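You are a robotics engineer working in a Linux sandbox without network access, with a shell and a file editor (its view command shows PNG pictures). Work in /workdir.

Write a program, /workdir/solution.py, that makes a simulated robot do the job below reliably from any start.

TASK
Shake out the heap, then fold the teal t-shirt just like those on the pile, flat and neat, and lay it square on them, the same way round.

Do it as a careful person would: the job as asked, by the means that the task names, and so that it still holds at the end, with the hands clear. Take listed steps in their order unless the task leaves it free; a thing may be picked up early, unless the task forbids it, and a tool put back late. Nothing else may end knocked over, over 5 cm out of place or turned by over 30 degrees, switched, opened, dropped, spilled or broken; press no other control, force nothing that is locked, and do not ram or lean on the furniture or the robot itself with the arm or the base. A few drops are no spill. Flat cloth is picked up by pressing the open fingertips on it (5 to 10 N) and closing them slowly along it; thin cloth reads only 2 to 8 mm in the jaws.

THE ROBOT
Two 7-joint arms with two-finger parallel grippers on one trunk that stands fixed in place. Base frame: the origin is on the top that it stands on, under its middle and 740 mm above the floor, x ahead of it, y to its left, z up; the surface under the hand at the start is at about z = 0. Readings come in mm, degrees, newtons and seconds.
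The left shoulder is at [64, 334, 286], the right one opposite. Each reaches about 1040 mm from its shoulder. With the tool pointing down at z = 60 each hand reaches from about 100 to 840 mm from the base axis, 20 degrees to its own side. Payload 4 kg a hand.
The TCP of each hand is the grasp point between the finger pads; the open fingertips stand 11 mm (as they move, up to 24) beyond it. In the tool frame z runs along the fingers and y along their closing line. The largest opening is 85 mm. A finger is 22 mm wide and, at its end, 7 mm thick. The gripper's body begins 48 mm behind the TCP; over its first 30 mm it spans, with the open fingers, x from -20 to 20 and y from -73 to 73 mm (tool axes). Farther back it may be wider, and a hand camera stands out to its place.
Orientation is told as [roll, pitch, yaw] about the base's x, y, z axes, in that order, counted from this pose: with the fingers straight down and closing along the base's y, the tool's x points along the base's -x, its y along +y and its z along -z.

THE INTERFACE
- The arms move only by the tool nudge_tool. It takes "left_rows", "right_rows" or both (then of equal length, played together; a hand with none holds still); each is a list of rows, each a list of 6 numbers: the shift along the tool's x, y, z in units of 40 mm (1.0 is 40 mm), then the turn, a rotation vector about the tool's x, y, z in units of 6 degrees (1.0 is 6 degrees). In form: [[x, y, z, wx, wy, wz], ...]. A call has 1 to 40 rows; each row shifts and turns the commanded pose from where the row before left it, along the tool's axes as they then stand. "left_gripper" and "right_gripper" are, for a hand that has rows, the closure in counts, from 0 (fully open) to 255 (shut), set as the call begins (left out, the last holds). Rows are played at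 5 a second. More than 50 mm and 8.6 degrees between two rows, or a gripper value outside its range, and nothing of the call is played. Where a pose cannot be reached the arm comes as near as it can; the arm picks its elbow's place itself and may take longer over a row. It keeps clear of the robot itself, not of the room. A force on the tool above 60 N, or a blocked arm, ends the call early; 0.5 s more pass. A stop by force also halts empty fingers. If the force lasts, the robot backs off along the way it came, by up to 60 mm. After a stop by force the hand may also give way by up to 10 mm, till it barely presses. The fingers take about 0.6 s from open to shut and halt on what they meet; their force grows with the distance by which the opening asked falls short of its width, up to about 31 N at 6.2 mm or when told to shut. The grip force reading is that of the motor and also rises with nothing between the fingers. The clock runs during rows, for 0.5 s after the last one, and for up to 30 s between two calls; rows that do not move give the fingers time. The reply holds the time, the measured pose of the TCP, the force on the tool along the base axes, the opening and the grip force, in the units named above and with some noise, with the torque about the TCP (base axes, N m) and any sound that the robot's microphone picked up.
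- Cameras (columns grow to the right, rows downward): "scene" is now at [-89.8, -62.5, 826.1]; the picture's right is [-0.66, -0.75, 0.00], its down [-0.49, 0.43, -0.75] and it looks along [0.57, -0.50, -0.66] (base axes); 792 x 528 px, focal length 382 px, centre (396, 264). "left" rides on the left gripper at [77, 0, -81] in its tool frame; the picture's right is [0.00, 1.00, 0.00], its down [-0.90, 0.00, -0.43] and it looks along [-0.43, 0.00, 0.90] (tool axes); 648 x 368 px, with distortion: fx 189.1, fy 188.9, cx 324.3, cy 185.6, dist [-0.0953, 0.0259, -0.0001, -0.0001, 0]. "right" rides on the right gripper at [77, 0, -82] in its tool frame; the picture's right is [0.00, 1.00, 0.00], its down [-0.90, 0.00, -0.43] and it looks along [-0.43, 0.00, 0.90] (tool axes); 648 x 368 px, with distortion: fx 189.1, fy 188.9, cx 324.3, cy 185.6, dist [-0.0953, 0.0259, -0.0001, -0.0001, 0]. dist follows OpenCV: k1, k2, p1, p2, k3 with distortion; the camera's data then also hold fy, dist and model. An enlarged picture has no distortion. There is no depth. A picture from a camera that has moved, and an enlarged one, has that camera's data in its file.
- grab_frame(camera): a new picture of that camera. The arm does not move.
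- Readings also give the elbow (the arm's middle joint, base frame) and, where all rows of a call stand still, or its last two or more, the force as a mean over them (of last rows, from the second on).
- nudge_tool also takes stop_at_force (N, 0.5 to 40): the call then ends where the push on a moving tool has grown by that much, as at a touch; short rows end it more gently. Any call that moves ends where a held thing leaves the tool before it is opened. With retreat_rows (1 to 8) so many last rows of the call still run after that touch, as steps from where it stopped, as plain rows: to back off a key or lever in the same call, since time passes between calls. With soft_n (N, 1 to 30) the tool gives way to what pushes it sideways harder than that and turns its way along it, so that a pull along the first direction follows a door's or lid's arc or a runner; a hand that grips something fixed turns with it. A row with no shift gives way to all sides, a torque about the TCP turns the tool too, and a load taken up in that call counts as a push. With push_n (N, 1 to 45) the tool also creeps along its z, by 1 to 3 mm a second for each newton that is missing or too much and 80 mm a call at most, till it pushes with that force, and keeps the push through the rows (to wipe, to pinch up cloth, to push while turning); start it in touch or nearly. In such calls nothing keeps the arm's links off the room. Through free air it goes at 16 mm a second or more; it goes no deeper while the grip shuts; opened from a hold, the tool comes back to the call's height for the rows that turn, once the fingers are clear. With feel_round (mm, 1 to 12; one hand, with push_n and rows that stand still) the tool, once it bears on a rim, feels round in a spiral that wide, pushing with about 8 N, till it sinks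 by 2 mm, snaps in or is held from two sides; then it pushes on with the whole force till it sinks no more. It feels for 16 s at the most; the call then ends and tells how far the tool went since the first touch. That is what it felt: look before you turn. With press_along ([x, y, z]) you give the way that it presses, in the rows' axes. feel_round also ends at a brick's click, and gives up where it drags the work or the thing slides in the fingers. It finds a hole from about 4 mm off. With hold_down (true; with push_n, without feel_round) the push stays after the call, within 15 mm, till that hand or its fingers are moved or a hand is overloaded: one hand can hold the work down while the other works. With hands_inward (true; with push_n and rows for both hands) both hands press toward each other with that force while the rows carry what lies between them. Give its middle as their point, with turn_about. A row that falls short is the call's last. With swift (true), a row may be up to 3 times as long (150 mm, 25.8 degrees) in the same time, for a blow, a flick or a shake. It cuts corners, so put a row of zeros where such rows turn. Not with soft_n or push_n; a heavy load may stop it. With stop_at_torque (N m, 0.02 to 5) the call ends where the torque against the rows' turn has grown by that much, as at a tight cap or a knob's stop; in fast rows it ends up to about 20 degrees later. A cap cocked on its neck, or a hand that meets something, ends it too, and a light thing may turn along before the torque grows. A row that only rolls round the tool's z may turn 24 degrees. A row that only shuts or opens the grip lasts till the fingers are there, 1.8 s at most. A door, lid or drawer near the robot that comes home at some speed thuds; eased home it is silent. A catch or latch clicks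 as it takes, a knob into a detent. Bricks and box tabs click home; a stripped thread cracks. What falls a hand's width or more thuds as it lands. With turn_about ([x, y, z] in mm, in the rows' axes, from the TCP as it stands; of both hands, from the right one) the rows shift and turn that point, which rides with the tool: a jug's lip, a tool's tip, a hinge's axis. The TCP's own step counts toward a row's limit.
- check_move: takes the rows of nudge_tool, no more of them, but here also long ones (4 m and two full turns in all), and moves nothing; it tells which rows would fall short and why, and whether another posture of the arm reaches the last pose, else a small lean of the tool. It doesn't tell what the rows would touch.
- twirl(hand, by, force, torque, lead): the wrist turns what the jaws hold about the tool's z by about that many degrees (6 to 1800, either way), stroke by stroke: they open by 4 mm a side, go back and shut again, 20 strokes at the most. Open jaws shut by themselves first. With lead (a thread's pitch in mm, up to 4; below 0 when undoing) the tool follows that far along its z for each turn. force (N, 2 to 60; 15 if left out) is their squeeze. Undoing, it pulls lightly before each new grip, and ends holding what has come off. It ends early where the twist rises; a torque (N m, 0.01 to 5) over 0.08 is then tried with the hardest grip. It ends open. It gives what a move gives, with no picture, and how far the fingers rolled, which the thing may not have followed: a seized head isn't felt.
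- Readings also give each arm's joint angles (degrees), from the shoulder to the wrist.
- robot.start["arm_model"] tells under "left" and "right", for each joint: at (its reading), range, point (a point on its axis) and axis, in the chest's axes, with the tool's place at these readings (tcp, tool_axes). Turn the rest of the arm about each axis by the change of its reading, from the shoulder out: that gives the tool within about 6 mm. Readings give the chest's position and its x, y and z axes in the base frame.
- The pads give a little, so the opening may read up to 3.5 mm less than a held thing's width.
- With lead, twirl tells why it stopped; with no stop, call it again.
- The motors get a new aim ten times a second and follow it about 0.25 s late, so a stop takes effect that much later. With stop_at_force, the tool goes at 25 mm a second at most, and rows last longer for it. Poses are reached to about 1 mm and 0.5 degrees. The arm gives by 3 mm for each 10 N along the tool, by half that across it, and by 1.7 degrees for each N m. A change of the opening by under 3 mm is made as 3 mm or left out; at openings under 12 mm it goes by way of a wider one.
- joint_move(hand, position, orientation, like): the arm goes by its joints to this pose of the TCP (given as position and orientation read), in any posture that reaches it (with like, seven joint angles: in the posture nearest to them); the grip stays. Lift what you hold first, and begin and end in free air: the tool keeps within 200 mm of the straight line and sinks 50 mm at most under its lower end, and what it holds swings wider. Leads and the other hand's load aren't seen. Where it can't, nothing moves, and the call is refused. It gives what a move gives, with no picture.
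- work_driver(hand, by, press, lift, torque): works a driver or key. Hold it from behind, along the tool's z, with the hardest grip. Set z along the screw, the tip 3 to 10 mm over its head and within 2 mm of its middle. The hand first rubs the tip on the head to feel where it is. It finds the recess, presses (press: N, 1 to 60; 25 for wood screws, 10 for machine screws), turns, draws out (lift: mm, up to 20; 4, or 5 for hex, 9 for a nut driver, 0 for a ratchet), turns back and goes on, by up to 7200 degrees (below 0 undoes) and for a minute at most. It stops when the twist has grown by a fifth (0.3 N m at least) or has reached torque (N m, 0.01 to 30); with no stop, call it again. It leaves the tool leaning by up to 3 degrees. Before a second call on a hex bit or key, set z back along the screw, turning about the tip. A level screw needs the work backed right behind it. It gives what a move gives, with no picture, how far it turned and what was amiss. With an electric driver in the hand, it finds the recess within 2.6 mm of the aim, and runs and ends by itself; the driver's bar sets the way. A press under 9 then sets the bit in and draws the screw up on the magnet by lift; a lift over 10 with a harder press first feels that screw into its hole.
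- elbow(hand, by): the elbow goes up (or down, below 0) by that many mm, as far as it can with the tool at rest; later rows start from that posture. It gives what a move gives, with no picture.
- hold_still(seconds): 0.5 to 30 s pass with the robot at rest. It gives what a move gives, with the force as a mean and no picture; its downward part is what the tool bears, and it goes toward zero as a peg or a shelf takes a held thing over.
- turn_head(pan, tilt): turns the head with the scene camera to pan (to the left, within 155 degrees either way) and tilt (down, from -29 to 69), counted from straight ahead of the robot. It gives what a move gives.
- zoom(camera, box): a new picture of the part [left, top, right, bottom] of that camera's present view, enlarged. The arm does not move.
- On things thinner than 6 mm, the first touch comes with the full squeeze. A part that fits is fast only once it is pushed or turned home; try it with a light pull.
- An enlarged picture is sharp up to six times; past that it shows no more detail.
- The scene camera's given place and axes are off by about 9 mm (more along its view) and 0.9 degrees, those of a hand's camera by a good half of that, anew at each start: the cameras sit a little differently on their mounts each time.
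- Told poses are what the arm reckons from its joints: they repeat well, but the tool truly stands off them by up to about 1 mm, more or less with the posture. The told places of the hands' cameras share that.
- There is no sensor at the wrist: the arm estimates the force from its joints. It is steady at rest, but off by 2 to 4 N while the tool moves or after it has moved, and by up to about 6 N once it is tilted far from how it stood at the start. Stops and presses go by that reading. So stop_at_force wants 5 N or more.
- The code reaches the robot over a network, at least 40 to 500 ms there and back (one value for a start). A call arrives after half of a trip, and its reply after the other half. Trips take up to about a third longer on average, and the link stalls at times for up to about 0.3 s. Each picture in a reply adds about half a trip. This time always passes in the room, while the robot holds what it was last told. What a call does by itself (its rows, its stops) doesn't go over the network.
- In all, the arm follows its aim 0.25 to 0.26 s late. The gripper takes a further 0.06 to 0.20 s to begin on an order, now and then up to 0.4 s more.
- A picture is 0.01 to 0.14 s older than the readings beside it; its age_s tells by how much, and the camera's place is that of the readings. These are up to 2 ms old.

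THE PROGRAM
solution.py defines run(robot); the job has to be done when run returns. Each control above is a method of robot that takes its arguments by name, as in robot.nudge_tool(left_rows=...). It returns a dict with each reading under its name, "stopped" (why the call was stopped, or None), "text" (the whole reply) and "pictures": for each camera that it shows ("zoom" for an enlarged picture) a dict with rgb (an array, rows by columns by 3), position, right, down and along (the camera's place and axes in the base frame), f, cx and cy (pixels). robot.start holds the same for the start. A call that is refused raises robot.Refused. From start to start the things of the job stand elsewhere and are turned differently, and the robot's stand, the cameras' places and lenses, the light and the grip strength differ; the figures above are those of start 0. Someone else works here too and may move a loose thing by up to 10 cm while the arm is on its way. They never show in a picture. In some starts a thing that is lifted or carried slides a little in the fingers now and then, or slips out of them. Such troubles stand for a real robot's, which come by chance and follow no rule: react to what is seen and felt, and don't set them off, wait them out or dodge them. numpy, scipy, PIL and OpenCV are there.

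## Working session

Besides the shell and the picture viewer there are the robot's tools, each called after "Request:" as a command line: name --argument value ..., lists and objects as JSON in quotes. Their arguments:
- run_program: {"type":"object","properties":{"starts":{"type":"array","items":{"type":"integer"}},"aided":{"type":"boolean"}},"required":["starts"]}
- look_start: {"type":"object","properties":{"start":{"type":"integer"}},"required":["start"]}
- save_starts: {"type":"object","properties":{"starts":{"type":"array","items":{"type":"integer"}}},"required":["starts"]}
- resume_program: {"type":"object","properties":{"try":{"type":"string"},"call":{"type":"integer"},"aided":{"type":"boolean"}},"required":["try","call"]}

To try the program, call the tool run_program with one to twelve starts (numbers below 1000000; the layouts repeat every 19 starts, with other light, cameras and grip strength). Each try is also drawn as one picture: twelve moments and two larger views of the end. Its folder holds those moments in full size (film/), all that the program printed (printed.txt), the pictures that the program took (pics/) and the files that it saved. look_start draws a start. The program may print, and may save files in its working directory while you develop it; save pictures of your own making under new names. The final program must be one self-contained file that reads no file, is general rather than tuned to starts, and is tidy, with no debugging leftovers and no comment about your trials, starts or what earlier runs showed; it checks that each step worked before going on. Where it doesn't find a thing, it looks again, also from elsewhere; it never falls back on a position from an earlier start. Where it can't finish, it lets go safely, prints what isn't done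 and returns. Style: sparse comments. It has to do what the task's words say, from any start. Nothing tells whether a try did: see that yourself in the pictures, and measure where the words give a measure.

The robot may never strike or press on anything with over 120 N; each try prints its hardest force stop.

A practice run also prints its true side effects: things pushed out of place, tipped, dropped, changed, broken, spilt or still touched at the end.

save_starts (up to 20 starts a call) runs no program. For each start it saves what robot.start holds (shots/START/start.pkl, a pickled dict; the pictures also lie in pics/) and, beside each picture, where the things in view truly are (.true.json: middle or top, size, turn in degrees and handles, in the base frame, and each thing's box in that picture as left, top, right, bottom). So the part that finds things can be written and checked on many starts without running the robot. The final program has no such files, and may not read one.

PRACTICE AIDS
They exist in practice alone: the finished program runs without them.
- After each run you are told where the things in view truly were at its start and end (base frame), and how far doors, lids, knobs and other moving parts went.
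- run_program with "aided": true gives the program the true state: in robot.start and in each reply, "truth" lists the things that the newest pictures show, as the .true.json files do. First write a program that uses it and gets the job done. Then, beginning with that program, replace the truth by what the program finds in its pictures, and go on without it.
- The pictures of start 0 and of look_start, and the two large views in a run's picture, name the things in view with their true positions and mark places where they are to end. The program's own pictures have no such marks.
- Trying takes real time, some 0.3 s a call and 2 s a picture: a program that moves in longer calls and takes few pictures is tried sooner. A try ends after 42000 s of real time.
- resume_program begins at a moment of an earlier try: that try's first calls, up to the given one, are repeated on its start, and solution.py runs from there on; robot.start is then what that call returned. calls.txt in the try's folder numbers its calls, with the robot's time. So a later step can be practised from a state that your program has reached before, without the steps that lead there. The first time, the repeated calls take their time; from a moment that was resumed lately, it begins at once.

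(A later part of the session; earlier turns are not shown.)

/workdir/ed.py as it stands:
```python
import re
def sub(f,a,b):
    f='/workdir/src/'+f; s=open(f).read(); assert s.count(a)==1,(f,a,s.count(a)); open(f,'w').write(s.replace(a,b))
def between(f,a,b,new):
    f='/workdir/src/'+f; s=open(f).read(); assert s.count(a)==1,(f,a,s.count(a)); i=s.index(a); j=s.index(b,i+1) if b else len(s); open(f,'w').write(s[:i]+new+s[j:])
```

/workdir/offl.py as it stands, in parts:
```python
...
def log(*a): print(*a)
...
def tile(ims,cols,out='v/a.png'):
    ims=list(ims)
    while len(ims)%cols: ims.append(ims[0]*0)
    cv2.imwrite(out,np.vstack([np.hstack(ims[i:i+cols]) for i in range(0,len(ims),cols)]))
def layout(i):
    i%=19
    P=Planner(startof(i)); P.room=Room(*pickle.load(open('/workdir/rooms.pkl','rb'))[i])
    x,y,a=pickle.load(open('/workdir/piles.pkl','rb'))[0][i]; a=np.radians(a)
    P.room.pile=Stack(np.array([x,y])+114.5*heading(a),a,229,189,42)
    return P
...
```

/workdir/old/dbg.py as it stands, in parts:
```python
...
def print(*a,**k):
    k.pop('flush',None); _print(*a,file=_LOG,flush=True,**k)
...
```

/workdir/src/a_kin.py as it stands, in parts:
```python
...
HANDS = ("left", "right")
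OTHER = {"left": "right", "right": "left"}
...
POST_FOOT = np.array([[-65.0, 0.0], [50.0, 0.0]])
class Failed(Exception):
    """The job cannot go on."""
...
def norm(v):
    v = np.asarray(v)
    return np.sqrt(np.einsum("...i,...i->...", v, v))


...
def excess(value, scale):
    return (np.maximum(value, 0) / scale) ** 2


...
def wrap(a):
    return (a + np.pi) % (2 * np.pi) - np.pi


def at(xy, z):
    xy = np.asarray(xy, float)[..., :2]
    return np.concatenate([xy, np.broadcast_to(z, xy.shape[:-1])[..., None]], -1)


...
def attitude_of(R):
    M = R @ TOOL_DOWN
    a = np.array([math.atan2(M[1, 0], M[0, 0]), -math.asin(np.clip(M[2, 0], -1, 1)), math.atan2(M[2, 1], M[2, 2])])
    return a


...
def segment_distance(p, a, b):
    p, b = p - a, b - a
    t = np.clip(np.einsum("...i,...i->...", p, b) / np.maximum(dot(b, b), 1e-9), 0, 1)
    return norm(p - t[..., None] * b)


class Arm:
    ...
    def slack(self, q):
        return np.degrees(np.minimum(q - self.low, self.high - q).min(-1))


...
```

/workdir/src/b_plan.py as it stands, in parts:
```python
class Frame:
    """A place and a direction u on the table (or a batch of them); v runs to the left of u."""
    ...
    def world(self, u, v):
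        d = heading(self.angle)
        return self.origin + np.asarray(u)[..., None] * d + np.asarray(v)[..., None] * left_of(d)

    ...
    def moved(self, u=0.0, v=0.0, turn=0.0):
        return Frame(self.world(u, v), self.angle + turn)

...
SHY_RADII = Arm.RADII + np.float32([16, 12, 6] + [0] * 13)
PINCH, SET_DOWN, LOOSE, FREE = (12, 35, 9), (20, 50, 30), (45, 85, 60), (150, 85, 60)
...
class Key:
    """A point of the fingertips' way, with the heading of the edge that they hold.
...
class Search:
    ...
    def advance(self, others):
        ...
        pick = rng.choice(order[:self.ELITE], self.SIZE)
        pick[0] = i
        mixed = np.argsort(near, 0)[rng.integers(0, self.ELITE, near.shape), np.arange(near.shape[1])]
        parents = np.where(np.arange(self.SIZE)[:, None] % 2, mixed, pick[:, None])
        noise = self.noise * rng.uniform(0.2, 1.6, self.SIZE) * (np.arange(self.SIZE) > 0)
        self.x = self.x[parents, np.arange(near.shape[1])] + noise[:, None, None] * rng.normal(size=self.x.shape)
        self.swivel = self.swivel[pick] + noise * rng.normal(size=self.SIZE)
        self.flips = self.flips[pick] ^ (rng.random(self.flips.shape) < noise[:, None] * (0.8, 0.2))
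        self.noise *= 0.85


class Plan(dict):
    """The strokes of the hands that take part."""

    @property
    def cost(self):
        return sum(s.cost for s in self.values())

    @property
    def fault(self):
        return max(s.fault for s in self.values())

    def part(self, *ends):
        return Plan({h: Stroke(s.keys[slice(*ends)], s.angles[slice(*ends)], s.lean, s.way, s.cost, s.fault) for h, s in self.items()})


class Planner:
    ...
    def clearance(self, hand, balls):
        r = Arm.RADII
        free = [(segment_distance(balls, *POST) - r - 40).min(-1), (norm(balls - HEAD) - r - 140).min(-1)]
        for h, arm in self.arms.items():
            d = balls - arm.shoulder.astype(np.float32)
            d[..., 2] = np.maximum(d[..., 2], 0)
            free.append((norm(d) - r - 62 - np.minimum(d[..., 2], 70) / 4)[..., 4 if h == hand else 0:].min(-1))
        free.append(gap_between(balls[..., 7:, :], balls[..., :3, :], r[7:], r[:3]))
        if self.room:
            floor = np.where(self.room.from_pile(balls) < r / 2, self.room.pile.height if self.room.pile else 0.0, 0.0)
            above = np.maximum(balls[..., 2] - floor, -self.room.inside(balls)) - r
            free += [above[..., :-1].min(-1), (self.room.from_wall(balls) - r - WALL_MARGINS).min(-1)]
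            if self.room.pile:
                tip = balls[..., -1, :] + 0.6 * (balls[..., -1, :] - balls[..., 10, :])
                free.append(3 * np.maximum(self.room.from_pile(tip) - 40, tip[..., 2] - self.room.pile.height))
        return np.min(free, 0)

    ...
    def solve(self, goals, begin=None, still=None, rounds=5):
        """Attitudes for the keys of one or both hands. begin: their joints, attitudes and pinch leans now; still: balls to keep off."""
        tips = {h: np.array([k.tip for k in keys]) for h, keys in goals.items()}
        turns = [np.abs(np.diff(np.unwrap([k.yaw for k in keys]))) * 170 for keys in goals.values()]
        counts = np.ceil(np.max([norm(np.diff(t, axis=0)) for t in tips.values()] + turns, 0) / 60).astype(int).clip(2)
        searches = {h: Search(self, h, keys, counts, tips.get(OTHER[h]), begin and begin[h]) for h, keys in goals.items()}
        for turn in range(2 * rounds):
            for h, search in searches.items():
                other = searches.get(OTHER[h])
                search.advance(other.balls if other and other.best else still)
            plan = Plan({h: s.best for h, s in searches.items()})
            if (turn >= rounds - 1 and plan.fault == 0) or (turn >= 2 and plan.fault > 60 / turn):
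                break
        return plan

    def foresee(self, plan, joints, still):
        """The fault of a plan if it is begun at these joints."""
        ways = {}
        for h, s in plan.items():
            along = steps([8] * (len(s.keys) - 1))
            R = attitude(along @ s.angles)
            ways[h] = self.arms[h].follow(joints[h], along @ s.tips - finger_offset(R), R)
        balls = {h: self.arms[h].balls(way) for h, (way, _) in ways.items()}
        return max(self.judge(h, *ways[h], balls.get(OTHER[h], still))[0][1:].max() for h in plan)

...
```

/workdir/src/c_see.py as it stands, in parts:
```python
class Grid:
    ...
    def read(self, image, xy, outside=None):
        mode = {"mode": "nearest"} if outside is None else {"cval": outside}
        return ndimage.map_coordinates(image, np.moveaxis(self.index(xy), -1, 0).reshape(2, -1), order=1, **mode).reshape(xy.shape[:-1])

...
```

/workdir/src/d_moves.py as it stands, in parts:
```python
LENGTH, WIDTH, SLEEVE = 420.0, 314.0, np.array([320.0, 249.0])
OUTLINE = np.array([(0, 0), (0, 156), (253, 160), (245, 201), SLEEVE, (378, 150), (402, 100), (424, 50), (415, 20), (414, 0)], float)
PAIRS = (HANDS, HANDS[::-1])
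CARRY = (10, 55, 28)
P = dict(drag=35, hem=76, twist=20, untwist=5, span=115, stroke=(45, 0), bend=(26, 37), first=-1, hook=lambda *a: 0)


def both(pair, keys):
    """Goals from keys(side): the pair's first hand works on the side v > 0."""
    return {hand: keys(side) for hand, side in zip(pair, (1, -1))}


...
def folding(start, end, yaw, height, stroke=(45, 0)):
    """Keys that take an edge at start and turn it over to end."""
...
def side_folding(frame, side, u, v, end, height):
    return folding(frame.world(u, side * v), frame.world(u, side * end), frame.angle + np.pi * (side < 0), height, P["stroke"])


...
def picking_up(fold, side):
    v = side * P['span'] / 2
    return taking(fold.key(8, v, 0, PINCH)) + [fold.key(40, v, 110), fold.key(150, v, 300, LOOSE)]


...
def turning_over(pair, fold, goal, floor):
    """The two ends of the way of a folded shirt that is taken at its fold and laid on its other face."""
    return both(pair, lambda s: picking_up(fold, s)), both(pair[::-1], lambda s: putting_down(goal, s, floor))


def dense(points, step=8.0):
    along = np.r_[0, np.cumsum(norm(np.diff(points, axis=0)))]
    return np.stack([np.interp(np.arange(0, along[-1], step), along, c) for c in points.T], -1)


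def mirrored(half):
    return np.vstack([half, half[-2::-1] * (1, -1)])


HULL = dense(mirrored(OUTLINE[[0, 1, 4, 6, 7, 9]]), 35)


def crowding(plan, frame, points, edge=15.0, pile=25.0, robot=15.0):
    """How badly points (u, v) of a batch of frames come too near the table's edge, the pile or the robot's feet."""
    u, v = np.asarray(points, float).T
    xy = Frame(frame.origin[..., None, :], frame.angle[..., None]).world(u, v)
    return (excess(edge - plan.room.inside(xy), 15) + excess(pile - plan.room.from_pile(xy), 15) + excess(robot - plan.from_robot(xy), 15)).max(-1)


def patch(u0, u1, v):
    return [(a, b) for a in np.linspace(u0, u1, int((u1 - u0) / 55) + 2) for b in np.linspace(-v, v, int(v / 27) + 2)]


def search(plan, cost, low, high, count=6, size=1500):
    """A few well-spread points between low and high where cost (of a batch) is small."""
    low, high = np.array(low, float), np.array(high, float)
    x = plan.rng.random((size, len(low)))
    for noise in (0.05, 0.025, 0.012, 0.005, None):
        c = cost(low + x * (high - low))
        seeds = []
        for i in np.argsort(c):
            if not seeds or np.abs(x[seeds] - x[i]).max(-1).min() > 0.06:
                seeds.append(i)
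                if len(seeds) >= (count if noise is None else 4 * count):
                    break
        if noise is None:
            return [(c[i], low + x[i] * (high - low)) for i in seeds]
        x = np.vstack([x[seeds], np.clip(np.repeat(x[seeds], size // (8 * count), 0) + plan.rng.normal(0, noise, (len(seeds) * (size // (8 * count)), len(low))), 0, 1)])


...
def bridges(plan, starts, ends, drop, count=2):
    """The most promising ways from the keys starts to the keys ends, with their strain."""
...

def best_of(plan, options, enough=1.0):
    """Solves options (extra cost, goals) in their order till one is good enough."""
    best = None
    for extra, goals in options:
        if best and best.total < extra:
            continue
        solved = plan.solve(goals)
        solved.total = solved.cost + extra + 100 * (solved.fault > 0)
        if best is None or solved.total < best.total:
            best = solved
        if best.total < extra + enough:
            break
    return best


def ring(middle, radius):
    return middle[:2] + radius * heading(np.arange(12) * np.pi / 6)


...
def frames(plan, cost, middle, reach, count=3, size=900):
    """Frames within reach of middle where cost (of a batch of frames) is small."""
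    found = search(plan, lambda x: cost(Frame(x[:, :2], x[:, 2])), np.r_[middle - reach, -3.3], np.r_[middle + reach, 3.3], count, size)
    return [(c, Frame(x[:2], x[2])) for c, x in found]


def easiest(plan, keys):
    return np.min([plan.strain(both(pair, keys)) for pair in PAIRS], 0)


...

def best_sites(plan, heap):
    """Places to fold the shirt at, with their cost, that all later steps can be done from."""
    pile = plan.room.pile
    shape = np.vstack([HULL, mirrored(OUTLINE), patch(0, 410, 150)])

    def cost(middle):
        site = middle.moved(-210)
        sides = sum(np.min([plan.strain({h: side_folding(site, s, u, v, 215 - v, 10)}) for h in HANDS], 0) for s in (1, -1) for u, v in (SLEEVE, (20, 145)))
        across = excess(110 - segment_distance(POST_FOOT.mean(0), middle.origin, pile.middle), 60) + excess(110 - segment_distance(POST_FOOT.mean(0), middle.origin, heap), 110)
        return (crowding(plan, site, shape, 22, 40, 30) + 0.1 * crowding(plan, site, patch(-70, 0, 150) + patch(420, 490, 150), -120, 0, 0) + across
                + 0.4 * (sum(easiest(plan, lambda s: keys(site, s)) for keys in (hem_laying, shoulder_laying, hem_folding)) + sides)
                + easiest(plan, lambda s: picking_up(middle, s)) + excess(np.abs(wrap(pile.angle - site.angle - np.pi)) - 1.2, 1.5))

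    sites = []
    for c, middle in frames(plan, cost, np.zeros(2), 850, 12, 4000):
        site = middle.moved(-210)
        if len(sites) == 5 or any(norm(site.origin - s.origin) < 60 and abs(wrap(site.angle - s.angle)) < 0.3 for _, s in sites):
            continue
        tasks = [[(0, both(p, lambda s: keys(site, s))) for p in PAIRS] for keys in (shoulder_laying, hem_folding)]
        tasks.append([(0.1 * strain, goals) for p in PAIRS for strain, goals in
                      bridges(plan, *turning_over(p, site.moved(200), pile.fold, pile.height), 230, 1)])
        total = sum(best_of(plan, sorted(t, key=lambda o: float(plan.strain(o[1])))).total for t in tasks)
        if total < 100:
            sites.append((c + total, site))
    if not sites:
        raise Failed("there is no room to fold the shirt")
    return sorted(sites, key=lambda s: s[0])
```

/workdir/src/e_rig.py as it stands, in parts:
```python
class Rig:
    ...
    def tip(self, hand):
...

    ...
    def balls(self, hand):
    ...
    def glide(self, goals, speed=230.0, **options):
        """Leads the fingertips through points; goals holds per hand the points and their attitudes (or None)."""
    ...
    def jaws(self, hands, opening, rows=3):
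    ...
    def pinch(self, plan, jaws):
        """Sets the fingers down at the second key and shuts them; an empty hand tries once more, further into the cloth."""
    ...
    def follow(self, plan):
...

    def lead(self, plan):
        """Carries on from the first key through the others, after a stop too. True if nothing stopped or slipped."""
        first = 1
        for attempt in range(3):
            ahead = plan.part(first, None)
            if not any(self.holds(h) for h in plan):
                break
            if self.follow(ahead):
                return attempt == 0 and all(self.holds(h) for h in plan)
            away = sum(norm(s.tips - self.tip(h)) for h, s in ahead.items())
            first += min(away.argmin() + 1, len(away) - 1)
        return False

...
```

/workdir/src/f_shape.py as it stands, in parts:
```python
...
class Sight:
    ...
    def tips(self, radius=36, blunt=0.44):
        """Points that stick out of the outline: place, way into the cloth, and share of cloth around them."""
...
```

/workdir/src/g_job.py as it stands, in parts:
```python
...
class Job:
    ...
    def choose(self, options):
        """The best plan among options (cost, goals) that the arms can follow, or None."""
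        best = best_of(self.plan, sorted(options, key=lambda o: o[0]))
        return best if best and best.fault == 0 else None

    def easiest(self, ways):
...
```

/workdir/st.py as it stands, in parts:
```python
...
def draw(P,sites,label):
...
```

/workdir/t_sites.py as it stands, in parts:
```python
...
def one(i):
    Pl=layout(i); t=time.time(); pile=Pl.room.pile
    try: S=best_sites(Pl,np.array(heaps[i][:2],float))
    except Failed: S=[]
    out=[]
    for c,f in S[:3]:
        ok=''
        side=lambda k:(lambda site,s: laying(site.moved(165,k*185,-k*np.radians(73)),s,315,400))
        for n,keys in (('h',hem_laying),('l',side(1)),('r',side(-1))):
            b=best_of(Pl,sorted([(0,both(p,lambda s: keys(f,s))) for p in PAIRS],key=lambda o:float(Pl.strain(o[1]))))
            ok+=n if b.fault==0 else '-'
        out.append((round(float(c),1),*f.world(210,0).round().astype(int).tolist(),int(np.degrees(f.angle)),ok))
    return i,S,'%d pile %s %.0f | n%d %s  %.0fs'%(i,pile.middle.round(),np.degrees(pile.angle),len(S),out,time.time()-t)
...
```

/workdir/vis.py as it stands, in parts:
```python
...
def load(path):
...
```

```bash
cd /workdir && python3 - <<'E'
from ed import *
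# fine validation of plans, wider berth round the shoulders
sub('b_plan.py',"free.append((norm(d) - r - 62 - np.minimum(d[..., 2], 70) / 4)","free.append((norm(d) - r - 62 - np.minimum(d[..., 2], 70) / 2.5)")
sub('b_plan.py','''    def foresee(self, plan, joints, still):
        """The fault of a plan if it is begun at these joints."""
''','''    def foresee(self, plan, joints=None, still=None):
        """The fault of a plan in fine steps, begun at these joints or at its own."""
''')
sub('b_plan.py',"self.arms[h].follow(joints[h], along","self.arms[h].follow(joints[h] if joints else s.way[0], along")
between('d_moves.py','def best_of(','def ring(','''def best_of(plan, options, enough=1.0, rounds=5):
    """Solves options (extra cost, goals) in their order till one is good enough. None if the arms can follow none."""
    best = None
    for extra, goals in options:
        if best and best.total < extra:
            continue
        solved = plan.solve(goals, rounds=rounds)
        solved.total = solved.cost + extra
        if solved.fault == 0 and (best is None or solved.total < best.total) and plan.foresee(solved) < BEARABLE_FAULT:
            best = solved
        if best and best.total < extra + enough:
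            break
    return best


''')
sub('d_moves.py',"CARRY = (10, 55, 28)\n","CARRY = (10, 55, 28)\nBEARABLE_FAULT = 1.0\n")
sub('g_job.py','''        best = best_of(self.plan, sorted(options, key=lambda o: o[0]))
        return best if best and best.fault == 0 else None
''','''        return best_of(self.plan, sorted(options, key=lambda o: o[0]))
''')
between('e_rig.py','    def lead(self, plan):',None,'''    def nearest(self, plan):
        return int(sum(norm(s.tips - self.tip(h)) for h, s in plan.items()).argmin())

    def lead(self, plan):
        """Carries on from the first key through the others, with one hand too. False if the arms are held up."""
        first, held = 1, sum(map(self.holds, plan))
        while held and not self.follow(plan.part(first, None)):
            before, held = held, sum(map(self.holds, plan))
            if held >= before:
                return False
            first += self.nearest(plan.part(first, -1)) + 1 if first < plan.size - 1 else 0
        return True

    def revise(self, plan):
        """The plan from here on, made anew if the elbows have drifted so that it would hit something; None if there is none."""
        still, joints = self.balls(OTHER[next(iter(plan))]), {h: self.joints(h) for h in plan}
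        begin = {h: (joints[h], attitude_of(self.told[h][1]), s.lean) for h, s in plan.items()}
        goals = {h: [Key(self.tip(h), s.keys[0].yaw, FREE)] + s.keys[1:] for h, s in plan.items()}
        on_way = all(norm(s.tips[0] - self.tip(h)) < 25 for h, s in plan.items())
        fault = self.plan.foresee(plan, joints, still) if on_way else np.inf
        for _ in range(3):
            if fault > 0:
                other = self.plan.solve(goals, begin, still)
                plan, fault = min((plan, fault), (other, self.plan.foresee(other, joints, still)), key=lambda o: o[1])
                log('  revise', on_way, fault)
        return plan if fault < 2 * BEARABLE_FAULT else None

    def let_go(self, plan, opening=26):
        """Opens the fingers and draws them back, by the plan's last two keys if they are near them."""
        self.jaws(plan, opening)
        if all(norm(s.tips[-3] - self.tip(h)) < 20 for h, s in plan.items()) and self.follow(plan.part(-2, None)):
            return
        self.glide({h: (at(self.tip(h), max(self.tip(h)[2] + 1, 120)), None) for h in plan})

    def bring_back(self, plan):
        """Takes what is held back to the plan's first key, as far as the arms can, and lets go."""
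        here = self.nearest(plan.part(-2))
        back = self.revise(plan.part(here, None, -1)) if here else None
        if back:
            self.lead(back)
        self.let_go(plan)

    def perform(self, plan, jaws=34, pause=0, or_back=False):
        """Pinches at the second key, carries to the last but two and lets go. True if all went as planned.

        The way on is checked at the pinch and at the key pause; with or_back, a slip before that key ends the move too.
        """
        if not self.pinch(plan, jaws):
            return False
        whole = rest = plan.part(1, None)
        for stop in [pause] * bool(pause) + [-3]:
            rest = self.revise(rest)
            if not rest or (or_back and not all(map(self.holds, plan))) or not self.lead(rest.part(stop + 1)):
                self.bring_back(whole)
                return False
            rest = rest.part(stop, None)
        done = all(map(self.holds, plan))
        self.let_go(rest)
        return done
''')
sub('b_plan.py','''    def part(self, *ends):''','''    @property
    def size(self):
        return len(next(iter(self.values())).keys)

    def part(self, *ends):''')
E
sed -i 's/P.room.pile=Stack(np.array(\[x,y\])+114.5\*heading(a),a,229,189,42)/P.room.pile=Stack(np.array([x,y])+107.5*heading(a),a,215,175,42)/' offl.py
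cat > lay.py <<'E'
from st import *
S=pickle.load(open('sites.pkl','rb'))
tile([draw(layout(i),[(c,Frame(o,a)) for c,o,a in S[i]],'L%d'%i) for i in map(int,sys.argv[1:])],3)
E
python3 lay.py 0 1 5 8 14 7
```

```text
(no output)
```

View /workdir/v/a.png

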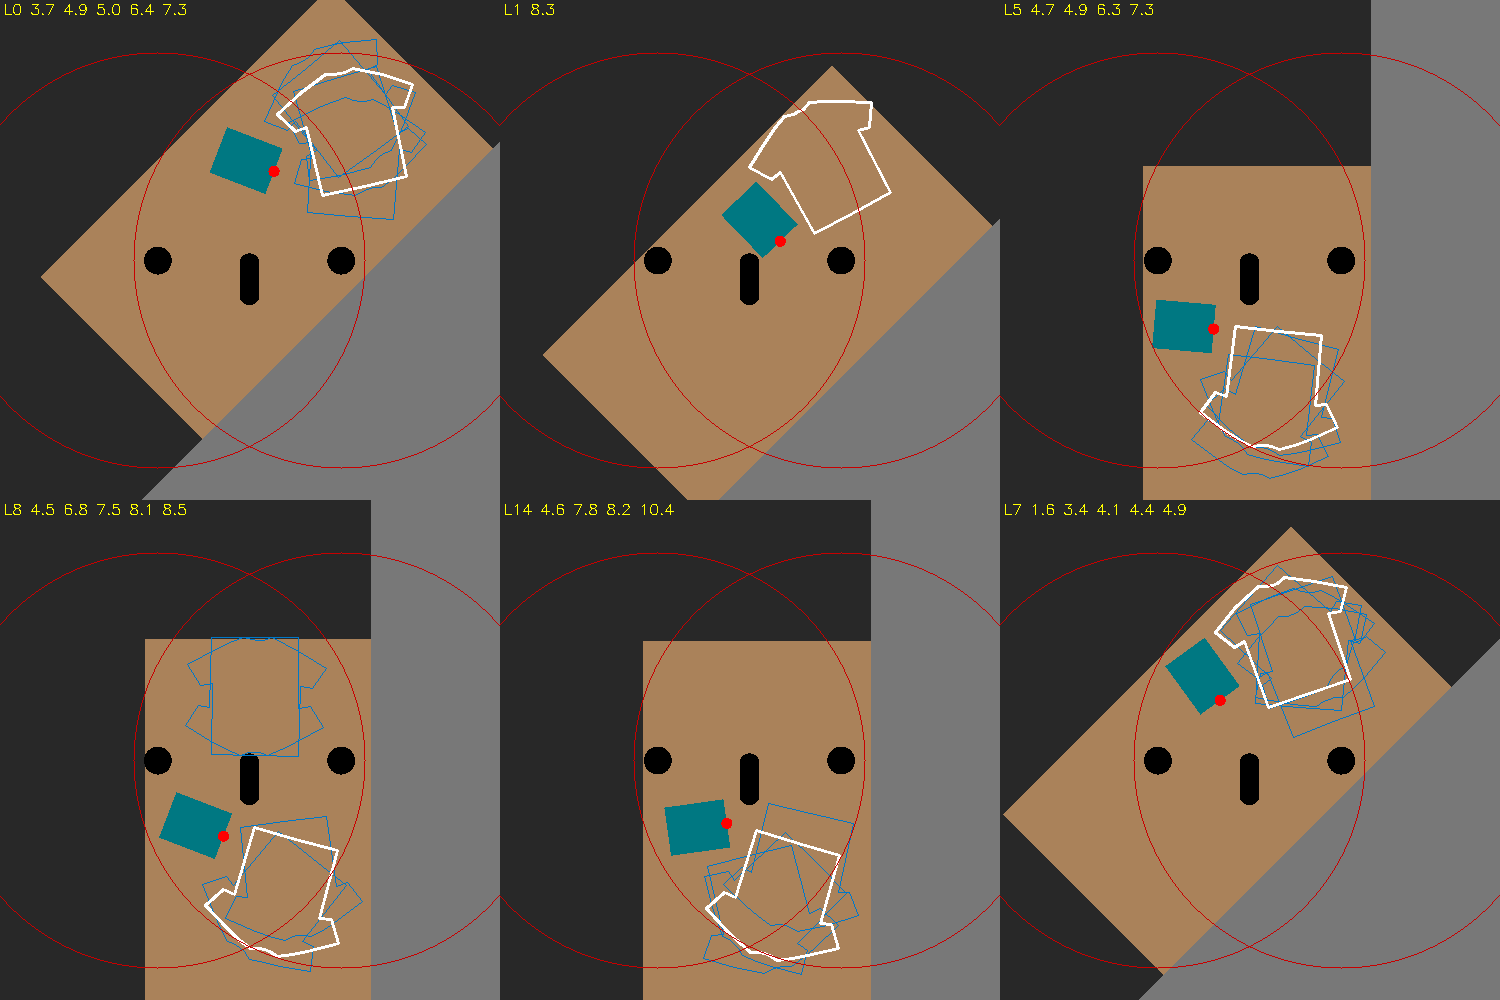

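```bash
cd /workdir && cat > t_why.py <<'E'
from offl import *
import sys
from multiprocessing import Pool
def why(Pl,plan,still=None):
    out=[]
    B={h:Pl.arms[h].balls(s.way) for h,s in plan.items()}
    for h,s in plan.items():
        arm=Pl.arms[h]; way=s.way; n=len(way); sl=arm.slack(way); fr=Pl.clearance(h,B[h]); st=np.degrees(np.abs(way[:,3]))
        j=np.minimum(way-arm.low,arm.high-way)[sl.argmin()].argmin()+1
        out.append('%s slack %.0f(j%d)@%d%% free %.0f@%d%% elbow %.0f@%d%%'%(h[0],sl.min(),j,100*sl.argmin()/n,fr.min(),100*fr.argmin()/n,st.min(),100*st.argmin()/n))
    if len(B)==2:
        a,b=B['left'],B['right']; d=norm(a[:,:,None]-b[:,None])-SHY_RADII[:,None]-SHY_RADII
        k,i,j=np.unravel_index(d.argmin(),d.shape); out.append('gap %.0f@%d%% L%d R%d'%(d.min(),100*k/len(a),i,j))
    return ' | '.join(out)
def one(i):
    Pl=layout(i); pile=Pl.room.pile; out=[]
    for c,o,a in pickle.load(open('sites.pkl','rb'))[i][:2]:
        f=Frame(o,a); res=[]
        for rep in range(3):
            for p in PAIRS:
                for strain,goals in bridges(Pl,*turning_over(p,f.moved(200),pile.fold.moved(8),42),230,2):
                    t=time.time(); s=Pl.solve(goals); res.append((s.fault,s.cost,strain,p[0],s,time.time()-t))
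        res.sort(key=lambda r:r[:2])
        out.append('L%d site %s %.0f  faults %s'%(i,f.world(210,0).round(),np.degrees(a),np.array([r[0] for r in res])))
        for r in res[:2]: out.append('    %.1f cost %.1f strain %.1f %s fine %.1f %.1fs: %s'%(*r[:4],Pl.foresee(r[4]),r[5],why(Pl,r[4])))
    return '\n'.join(out)
if __name__=='__main__':
    with Pool(2) as p:
        for r in p.map(one,list(map(int,sys.argv[1:])),1): print(r)
E
OMP_NUM_THREADS=1 python3 t_why.py 1 5 8 14 16 17
```

```text
L1 site [ 415. -272.] 28  faults [ 0.   0.   0.   0.   0.   0.   0.   0.   0.   0.   0.  20.9]
    0.0 cost 0.4 strain 0.6 left fine 0.0 0.5s: l slack 9(j4)@75% free 24@55% elbow 47@0% | r slack 16(j4)@62% free 18@55% elbow 62@27% | gap 30@0% L11 R13
    0.0 cost 0.4 strain 0.6 left fine 0.0 0.5s: l slack 10(j4)@76% free 24@56% elbow 29@26% | r slack 10(j6)@26% free 36@6% elbow 49@26% | gap 35@0% L11 R13
L5 site [-403.  -82.] -186  faults [ 0.2  0.7  1.2  1.3  1.4  3.8 14.6 14.8 15.3 16.2 17.2 19.5]
    0.2 cost 5.1 strain 1.5 right fine 0.0 1.0s: r slack 2(j1)@6% free 0@96% elbow 17@76% | l slack 1(j4)@76% free 6@10% elbow 60@0% | gap 13@0% L12 R10
    0.7 cost 8.0 strain 1.5 right fine 0.4 1.0s: r slack 2(j1)@6% free 2@96% elbow 15@75% | l slack 1(j4)@75% free -1@0% elbow 45@34% | gap 10@0% L11 R13
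L5 site [-421. -115.] 165  faults [ 0.   0.   0.   1.1  1.1  1.4  1.4  1.9 13.5 13.6 13.7 13.7]
    0.0 cost 1.8 strain 1.5 right fine 0.0 0.8s: r slack 3(j1)@6% free 11@96% elbow 26@96% | l slack 2(j1)@27% free 4@0% elbow 57@0% | gap 16@86% L12 R14
    0.0 cost 2.1 strain 1.5 right fine 0.0 0.7s: r slack 4(j1)@6% free 1@96% elbow 23@96% | l slack 2(j4)@75% free 5@55% elbow 53@0% | gap 8@17% L12 R10
L8 site [-425. -110.] 164  faults [ 0.   0.   0.1  0.6  1.7  1.8 16.1 16.7 17.1 17.5 17.6 18.7]
    0.0 cost 1.9 strain 2.1 right fine 0.0 1.0s: r slack 3(j1)@6% free 0@96% elbow 40@96% | l slack 2(j4)@75% free 10@55% elbow 63@31% | gap 15@0% L11 R10
    0.0 cost 2.0 strain 2.1 right fine 0.0 1.0s: r slack 2(j1)@6% free 6@96% elbow 37@27% | l slack 3(j4)@75% free 5@82% elbow 68@0% | gap 15@0% L11 R10
L8 site [-456.  -94.] 141  faults [ 0.   0.   0.   0.3  0.5  0.6  2.9  5.6  6.6  8.3 10.2 12.9]
    0.0 cost 2.0 strain 2.1 right fine 0.4 0.9s: r slack 3(j1)@10% free 6@96% elbow 26@68% | l slack 2(j4)@89% free 0@55% elbow 81@0% | gap 18@0% L12 R10
    0.0 cost 2.0 strain 2.1 right fine 0.0 0.9s: r slack 2(j1)@3% free 0@96% elbow 34@68% | l slack 2(j4)@79% free 2@55% elbow 79@0% | gap 17@0% L12 R10
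L14 site [-439. -114.] 163  faults [ 0.   0.   0.   0.   0.   0.  11.6 12.5 12.8 12.9 13.3 15.6]
    0.0 cost 1.5 strain 3.5 right fine 0.0 1.0s: r slack 6(j1)@6% free 27@96% elbow 20@96% | l slack 2(j4)@76% free 5@10% elbow 47@0% | gap 21@0% L12 R10
    0.0 cost 1.7 strain 3.5 right fine 0.5 0.9s: r slack 4(j6)@68% free 5@96% elbow 28@72% | l slack 2(j4)@75% free 5@55% elbow 42@0% | gap 18@0% L12 R14
L14 site [-456.  -91.] 135  faults [ 0.   0.   0.   0.   0.   0.   6.5  6.9  8.6  9.  16.8 17.4]
    0.0 cost 1.6 strain 3.5 right fine 0.0 0.6s: r slack 9(j1)@0% free 10@96% elbow 19@96% | l slack 2(j4)@75% free 8@55% elbow 46@27% | gap 16@0% L11 R13
    0.0 cost 1.6 strain 3.5 right fine 0.0 0.7s: r slack 5(j1)@0% free 16@96% elbow 38@27% | l slack 2(j4)@75% free 5@55% elbow 42@0% | gap 15@0% L11 R13
L16 site [-430. -108.] 162  faults [ 0.   0.   0.   0.   0.   0.   2.2 12.6 12.8 13.9 13.9 15.4]
    0.0 cost 1.5 strain 1.4 right fine 0.0 0.5s: r slack 10(j1)@6% free 6@6% elbow 21@96% | l slack 2(j4)@73% free 17@56% elbow 48@0% | gap 22@0% L12 R14
    0.0 cost 1.6 strain 1.4 right fine 0.0 0.9s: r slack 2(j1)@6% free 1@96% elbow 29@78% | l slack 3(j4)@78% free 9@9% elbow 42@0% | gap 16@90% L12 R14
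L16 site [-369. -128.] 189  faults [ 0.   0.   0.   0.   0.   0.  16.  16.4 17.5 17.7 17.9 19. ]
    0.0 cost 1.6 strain 1.3 right fine 0.1 0.8s: r slack 7(j1)@6% free 12@3% elbow 20@96% | l slack 2(j4)@73% free 4@0% elbow 45@26% | gap 15@0% L12 R14
    0.0 cost 1.7 strain 1.4 right fine 0.0 1.0s: r slack 4(j6)@56% free 7@3% elbow 32@96% | l slack 2(j4)@76% free 7@56% elbow 46@0% | gap 14@0% L11 R13
L17 site [-423. -116.] 165  faults [ 0.   0.   0.   0.   0.   0.5  6.3 13.3 14.4 15.1 16.5 18.6]
    0.0 cost 1.5 strain 1.9 right fine 0.0 0.8s: r slack 3(j1)@6% free 25@6% elbow 20@96% | l slack 3(j4)@75% free 9@55% elbow 48@0% | gap 21@0% L12 R14
    0.0 cost 1.6 strain 1.9 right fine 0.0 1.1s: r slack 4(j1)@6% free 14@96% elbow 26@73% | l slack 2(j4)@76% free 4@43% elbow 25@26% | gap 17@0% L11 R13
L17 site [-391. -136.] 188  faults [ 0.   0.   0.4  0.7  1.9  2.1 15.  16.9 17.3 17.5 20.2 20.4]
    0.0 cost 1.6 strain 1.9 right fine 0.9 1.0s: r slack 4(j1)@6% free 18@26% elbow 18@96% | l slack 2(j1)@96% free 3@56% elbow 30@26% | gap 18@0% L11 R10
    0.0 cost 1.7 strain 1.9 right fine 1.2 1.1s: r slack 5(j1)@6% free 9@96% elbow 22@96% | l slack 2(j4)@76% free 5@56% elbow 50@0% | gap 15@0% L11 R13
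```

```bash
cd /workdir && cp sites.pkl sites_old.pkl && python3 - <<'E'
from ed import *
between('d_moves.py','def best_sites(',None,'''def site_cost(plan, middle, heap):
    """A quick guess at how bad a batch of frames (at the shirt's middle) is for folding."""
    site, pile, foot = middle.moved(-210), plan.room.pile, POST_FOOT.mean(0)
    sides = sum(np.min([plan.strain({h: side_folding(site, s, u, v, 215 - v, 10)}) for h in HANDS], 0) for s in (1, -1) for u, v in (SLEEVE, (20, 145)))
    across = excess(110 - segment_distance(foot, middle.origin, pile.middle), 30) + excess(110 - segment_distance(foot, middle.origin, heap), 110)
    return (crowding(plan, site, FOOTPRINT, 22, 40, 30) + 0.1 * crowding(plan, site, patch(-70, 0, 150) + patch(420, 490, 150), -120, 0, 0) + across
            + 0.4 * (sum(easiest(plan, lambda s: keys(site, s)) for keys in (hem_laying, shoulder_laying, hem_folding)) + sides)
            + easiest(plan, lambda s: picking_up(middle, s)) + excess(np.abs(wrap(pile.angle - site.angle - np.pi)) - 1.2, 1.5))


def best_sites(plan, heap):
    """Places to fold the shirt at, with their cost, that all later steps can be done from."""
    pile, sites, tried = plan.room.pile, [], []
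    for _ in range(4):
        for c, middle in frames(plan, lambda f: site_cost(plan, f, heap), np.zeros(2), 850, 16, 8000):
            site = middle.moved(-210)
            if len(sites) == 5 or c > 25 or any(norm(site.origin - s.origin) < 60 and abs(wrap(site.angle - s.angle)) < 0.3 for _, s in sites):
                continue
            tasks = [[(0.1 * strain, goals) for p in PAIRS for strain, goals in bridges(plan, *turning_over(p, site.moved(200), pile.fold, pile.height), 230)]]
            tasks += [[(0, both(p, lambda s: keys(site, s))) for p in PAIRS] for keys in (shoulder_laying, hem_folding)]
            plans = list(itertools.takewhile(bool, (best_of(plan, sorted(t, key=lambda o: float(plan.strain(o[1])))) for t in tasks)))
            if len(plans) == len(tasks):
                sites.append((c + sum(p.total for p in plans), site))
        if len(sites) > 1:
            break
    if not sites:
        raise Failed("there is no room to fold the shirt")
    return sorted(sites, key=lambda s: s[0])
''')
sub('d_moves.py',"HULL = dense(mirrored(OUTLINE[[0, 1, 4, 6, 7, 9]]), 35)\n","HULL = dense(mirrored(OUTLINE[[0, 1, 4, 6, 7, 9]]), 35)\n")
sub('d_moves.py',"def search(plan, cost,","FOOTPRINT = np.vstack([HULL, mirrored(OUTLINE), patch(0, 410, 150)])\n\n\ndef search(plan, cost,")
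sub('d_moves.py',"pile, sites, tried = plan.room.pile, [], []","pile, sites = plan.room.pile, []")
sub('b_plan.py',"        for turn in range(2 * rounds):","        for turn in range(4 * rounds):")
sub('b_plan.py',"(turn >= 2 and plan.fault > 60 / turn):","(turn >= 2 and plan.fault > min(60 / turn, 250 / turn ** 2)):")
sub('b_plan.py',"        self.noise *= 0.85","        self.noise = max(0.85 * self.noise, 0.05)")
E
cat > t_c.py <<'E'
from offl import *
heaps=pickle.load(open('piles.pkl','rb'))[1]
Pl=layout(1); h=np.array(heaps[1][:2],float)
print(site_cost(Pl,Frame(np.array([[415,-272.]]),np.radians([28])),h))
for rep in range(3):
    t=time.time(); print([(round(float(c),1),*f.origin.round().astype(int).tolist(),int(np.degrees(f.angle))) for c,f in frames(Pl,lambda f:site_cost(Pl,f,h),np.zeros(2),850,16,8000)],time.time()-t)
E
OMP_NUM_THREADS=1 python3 t_c.py
```

```text
[7.]
[(6.1, -322, 325, 9), (6.5, -329, 303, 184), (6.5, -331, 296, -173), (7.3, 415, -306, 141), (7.6, 445, -273, 43), (8.1, 411, -316, -47), (8.3, 396, -346, -147), (8.3, -330, 282, 162), (8.4, -400, 286, 32), (8.5, -331, 298, -13), (8.8, 371, -323, 10), (8.8, -370, 247, -150), (8.9, -328, 196, -20), (9.1, 331, -418, 61), (9.5, 405, -280, -121), (9.5, -373, 192, -182)] 5.235275506973267
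[(6.1, -318, 326, 8), (6.5, -325, 307, 183), (6.6, -325, 307, -176), (7.1, 404, -280, 25), (7.6, 440, -327, -151), (7.6, 405, -317, 138), (8.0, 406, -314, -46), (8.3, -404, 283, 31), (8.3, -302, 218, -16), (8.4, -328, 284, 160), (8.6, -358, 253, -153), (8.7, -344, 219, 6), (8.9, -363, 203, -185), (8.9, 459, -290, 52), (9.0, -293, 332, -15), (9.1, 332, -417, 60)] 4.415650129318237
[(6.1, -318, 325, 9), (6.6, -319, 315, 183), (6.6, -329, 297, -172), (7.1, 416, -268, 30), (7.4, 417, -305, 140), (8.0, 375, -377, -151), (8.1, 406, -318, -43), (8.2, -306, 227, -15), (8.3, 455, -311, 59), (8.5, -361, 217, 18), (8.5, -345, 293, 160), (8.8, -282, 336, -13), (9.1, -363, 259, -148), (9.2, 324, -381, -7), (9.2, -319, 210, 183), (9.2, 327, -419, 59)] 4.797919750213623
```

```bash
cd /workdir && python3 - <<'E'
from ed import *
sub('d_moves.py',"across = excess(110 - segment_distance(foot, middle.origin, pile.middle), 30) + excess(110 - segment_distance(foot, middle.origin, heap), 110)",
 "across = sum(excess(min(norm(p - foot), 220) - segment_distance(foot, middle.origin, p), 80) for p in (pile.middle, heap))")
s=open('t_sites.py').read()
s=s.replace("ok+=n if b.fault==0 else '-'","ok+=n if b else '-'").replace("s,315,400)","s,315,470)")
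open('t_sites.py','w').write(s)
E
time OMP_NUM_THREADS=1 timeout 570 python3 t_sites.py
```

```text
0 pile [420.  12.] 249 | n5 [(4.0, 542, -354, 14, 'h-r'), (5.0, 519, -359, -160, 'h--'), (5.0, 605, -337, 37, 'h--')]  24s
1 pile [207. -36.] 224 | n5 [(8.1, 406, -275, 25, 'h-r'), (10.0, 335, -372, -3, 'h-r'), (10.0, 458, -295, 54, 'h-r')]  36s
2 pile [339. 342.] -171 | n5 [(1.4, 342, -15, -7, 'hlr'), (2.2, 315, -87, -32, 'hlr'), (2.6, 331, -86, 115, 'hlr')]  15s
3 pile [345. 291.] -147 | n5 [(1.9, 317, -97, -24, 'hlr'), (2.3, 346, -86, -1, 'hlr'), (2.7, 339, -106, 111, 'hlr')]  16s
4 pile [392. -25.] 149 | n5 [(7.0, 347, 370, 2, 'hl-'), (7.6, 345, -403, -9, 'h-r'), (8.6, 356, -383, -180, 'h-r')]  21s
5 pile [-177.  236.] -95 | n5 [(8.3, -420, -117, 163, 'hl-'), (9.4, -360, -130, 189, 'hl-'), (10.8, -462, -139, 186, 'hl-')]  49s
6 pile [246.   3.] 214 | n5 [(2.6, 443, -284, 13, 'h-r'), (3.4, 507, -315, 36, 'h--'), (4.6, 467, -326, -174, 'h-r')]  35s
7 pile [364. 169.] 216 | n5 [(1.8, 487, -153, 19, 'hlr'), (4.2, 499, -196, -158, 'hlr'), (4.2, 463, -186, -3, 'hlr')]  27s
8 pile [-174.  194.] -111 | n5 [(8.5, -419, -117, 163, 'hl-'), (9.1, 283, 120, 106, 'hlr'), (9.2, 289, 64, 6, 'hlr')]  41s
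9 pile [366. -37.] 150 | n5 [(7.2, 346, 347, -1, 'hl-'), (8.6, 349, 356, 179, 'h-r'), (9.5, 344, -420, -5, 'h-r')]  35s
10 pile [213. 218.] -119 | n5 [(2.3, 446, -63, 43, 'hlr'), (3.1, 446, -83, 149, 'hlr'), (3.3, 442, -92, 182, 'hlr')]  31s
11 pile [255. -22.] 204 | n5 [(3.3, 441, -298, 8, 'h-r'), (5.7, 489, -268, 32, 'h-r'), (7.1, 358, -400, -8, 'h-r')]  21s
12 pile [ 371. -113.] 158 | n5 [(6.7, 352, 355, 0, 'hl-'), (8.2, 358, 238, 0, 'hlr'), (9.3, 357, 355, 179, 'hlr')]  27s
13 pile [395.  -2.] 221 | n5 [(2.9, 549, -315, 22, 'h-r'), (5.1, 514, -351, 0, 'h-r'), (5.9, 600, -326, 45, 'h--')]  21s
14 pile [-181.  188.] -82 | n5 [(7.5, -416, -120, 164, 'hl-'), (9.6, -387, -153, 186, 'hl-'), (9.9, -427, -110, 141, 'hlr')]  30s
15 pile [377. 285.] 169 | n5 [(1.6, 316, -80, -21, 'hlr'), (3.2, 343, -116, 1, 'hlr'), (3.3, 318, -73, -96, 'h-r')]  18s
16 pile [-179.  235.] -80 | n5 [(7.8, -416, -117, 164, 'hl-'), (8.9, -361, -136, 189, 'hl-'), (9.3, 278, 120, 105, 'hlr')]  35s
17 pile [-186.  212.] -88 | n5 [(7.5, -419, -117, 163, 'hl-'), (8.6, 288, 86, 105, 'hlr'), (9.0, 281, 113, 8, 'hlr')]  38s
18 pile [362. 158.] 179 | n5 [(3.7, 326, -173, -19, 'hlr'), (5.3, 317, -222, -45, 'h-r'), (6.2, 325, -192, 96, 'hlr')]  27s
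real	4m40.106s
user	8m52.513s
sys	0m2.731s
```

```bash
cd /workdir && grep -h " side " runs/039*/log.txt | grep "(45, 0)" | sed 's/ \+/ /g' | cut -d' ' -f2- | grep -v "moves 1" | head -20; python3 fm.py runs/038* | cut -c1-200
```

```text
7655 side 1 line [73. 90.9] got [ 77.9 103.4] moves 2 (45, 0) 0
7855 side -1 line [72. 82.7] got [83.2 97.3] moves 2 (45, 0) 0
4678 side 1 line [73. 91.8] got [ 88. 102.4] moves 2 (45, 0) 0
side 1 line [73. 91.8] got [ 84.5 109.7] moves 2 (45, 0) 0
7827 side -1 line [80.2 90.5] got [93.9 98. ] moves 2 (45, 0) -1
7061 side -1 line [73.1 89.8] got [101.5 94.3] moves 3 (45, 0) -1
3658 side 1 line [73. 91.3] got [98.8 94.9] moves 2 (45, 0) -1
038_start171 fold med -117 max -123 collar 124 sides med 102 -102 max 106 -112 L 246 W 218 ink 5164.0 [-24.  -0.] neck [112. -10.] eye [11. 21.]
038_start173 fold med -122 max -127 collar 114 sides med 90 -87 max 98 -92 L 241 W 191 ink 5520.0 [-26. -10.] neck [106. -21.] eye [-36. -15.]
038_start176 fold med -123 max -128 collar 111 sides med 96 -88 max 98 -90 L 239 W 189 ink 4632.0 [-29.  18.] neck [99. 12.] eye [  1. -22.]
038_start180 fold med -127 max -131 collar 109 sides med 86 -94 max 89 -96 L 239 W 185 ink 5116.0 [-38.   0.] neck [101.  -1.] eye [-5. -6.]
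038_start183 fold med -126 max -129 collar 122 sides med 93 -91 max 100 -93 L 251 W 194 ink 5160.0 [-18.   1.] neck [117.   4.] eye [-21. -21.]
038_start184 fold med -119 max -124 collar 119 sides med 116 -91 max 123 -96 L 243 W 220 ink 5408.0 [-30. -10.] neck [107.  -5.] eye [-2. 14.]
038_start186 fold med -124 max -127 collar 119 sides med 88 -90 max 90 -93 L 246 W 183 ink 5140.0 [-30.  -2.] neck [107.   1.] eye [-16. -24.]
038_start187 fold med -120 max -123 collar 116 sides med 87 -91 max 90 -98 L 239 W 187 ink 5064.0 [-23.  -5.] neck [108. -16.] eye [17.  8.]
038_start188 fold med -129 max -134 collar 112 sides med 88 -85 max 91 -88 L 246 W 179 ink 5332.0 [-24.  17.] neck [106.   4.] eye [-37. -32.]
038_start189 fold med -123 max -126 collar 119 sides med 100 -91 max 110 -92 L 245 W 202 ink 5436.0 [-28.  -4.] neck [113.   2.] eye [-4. 19.]
```

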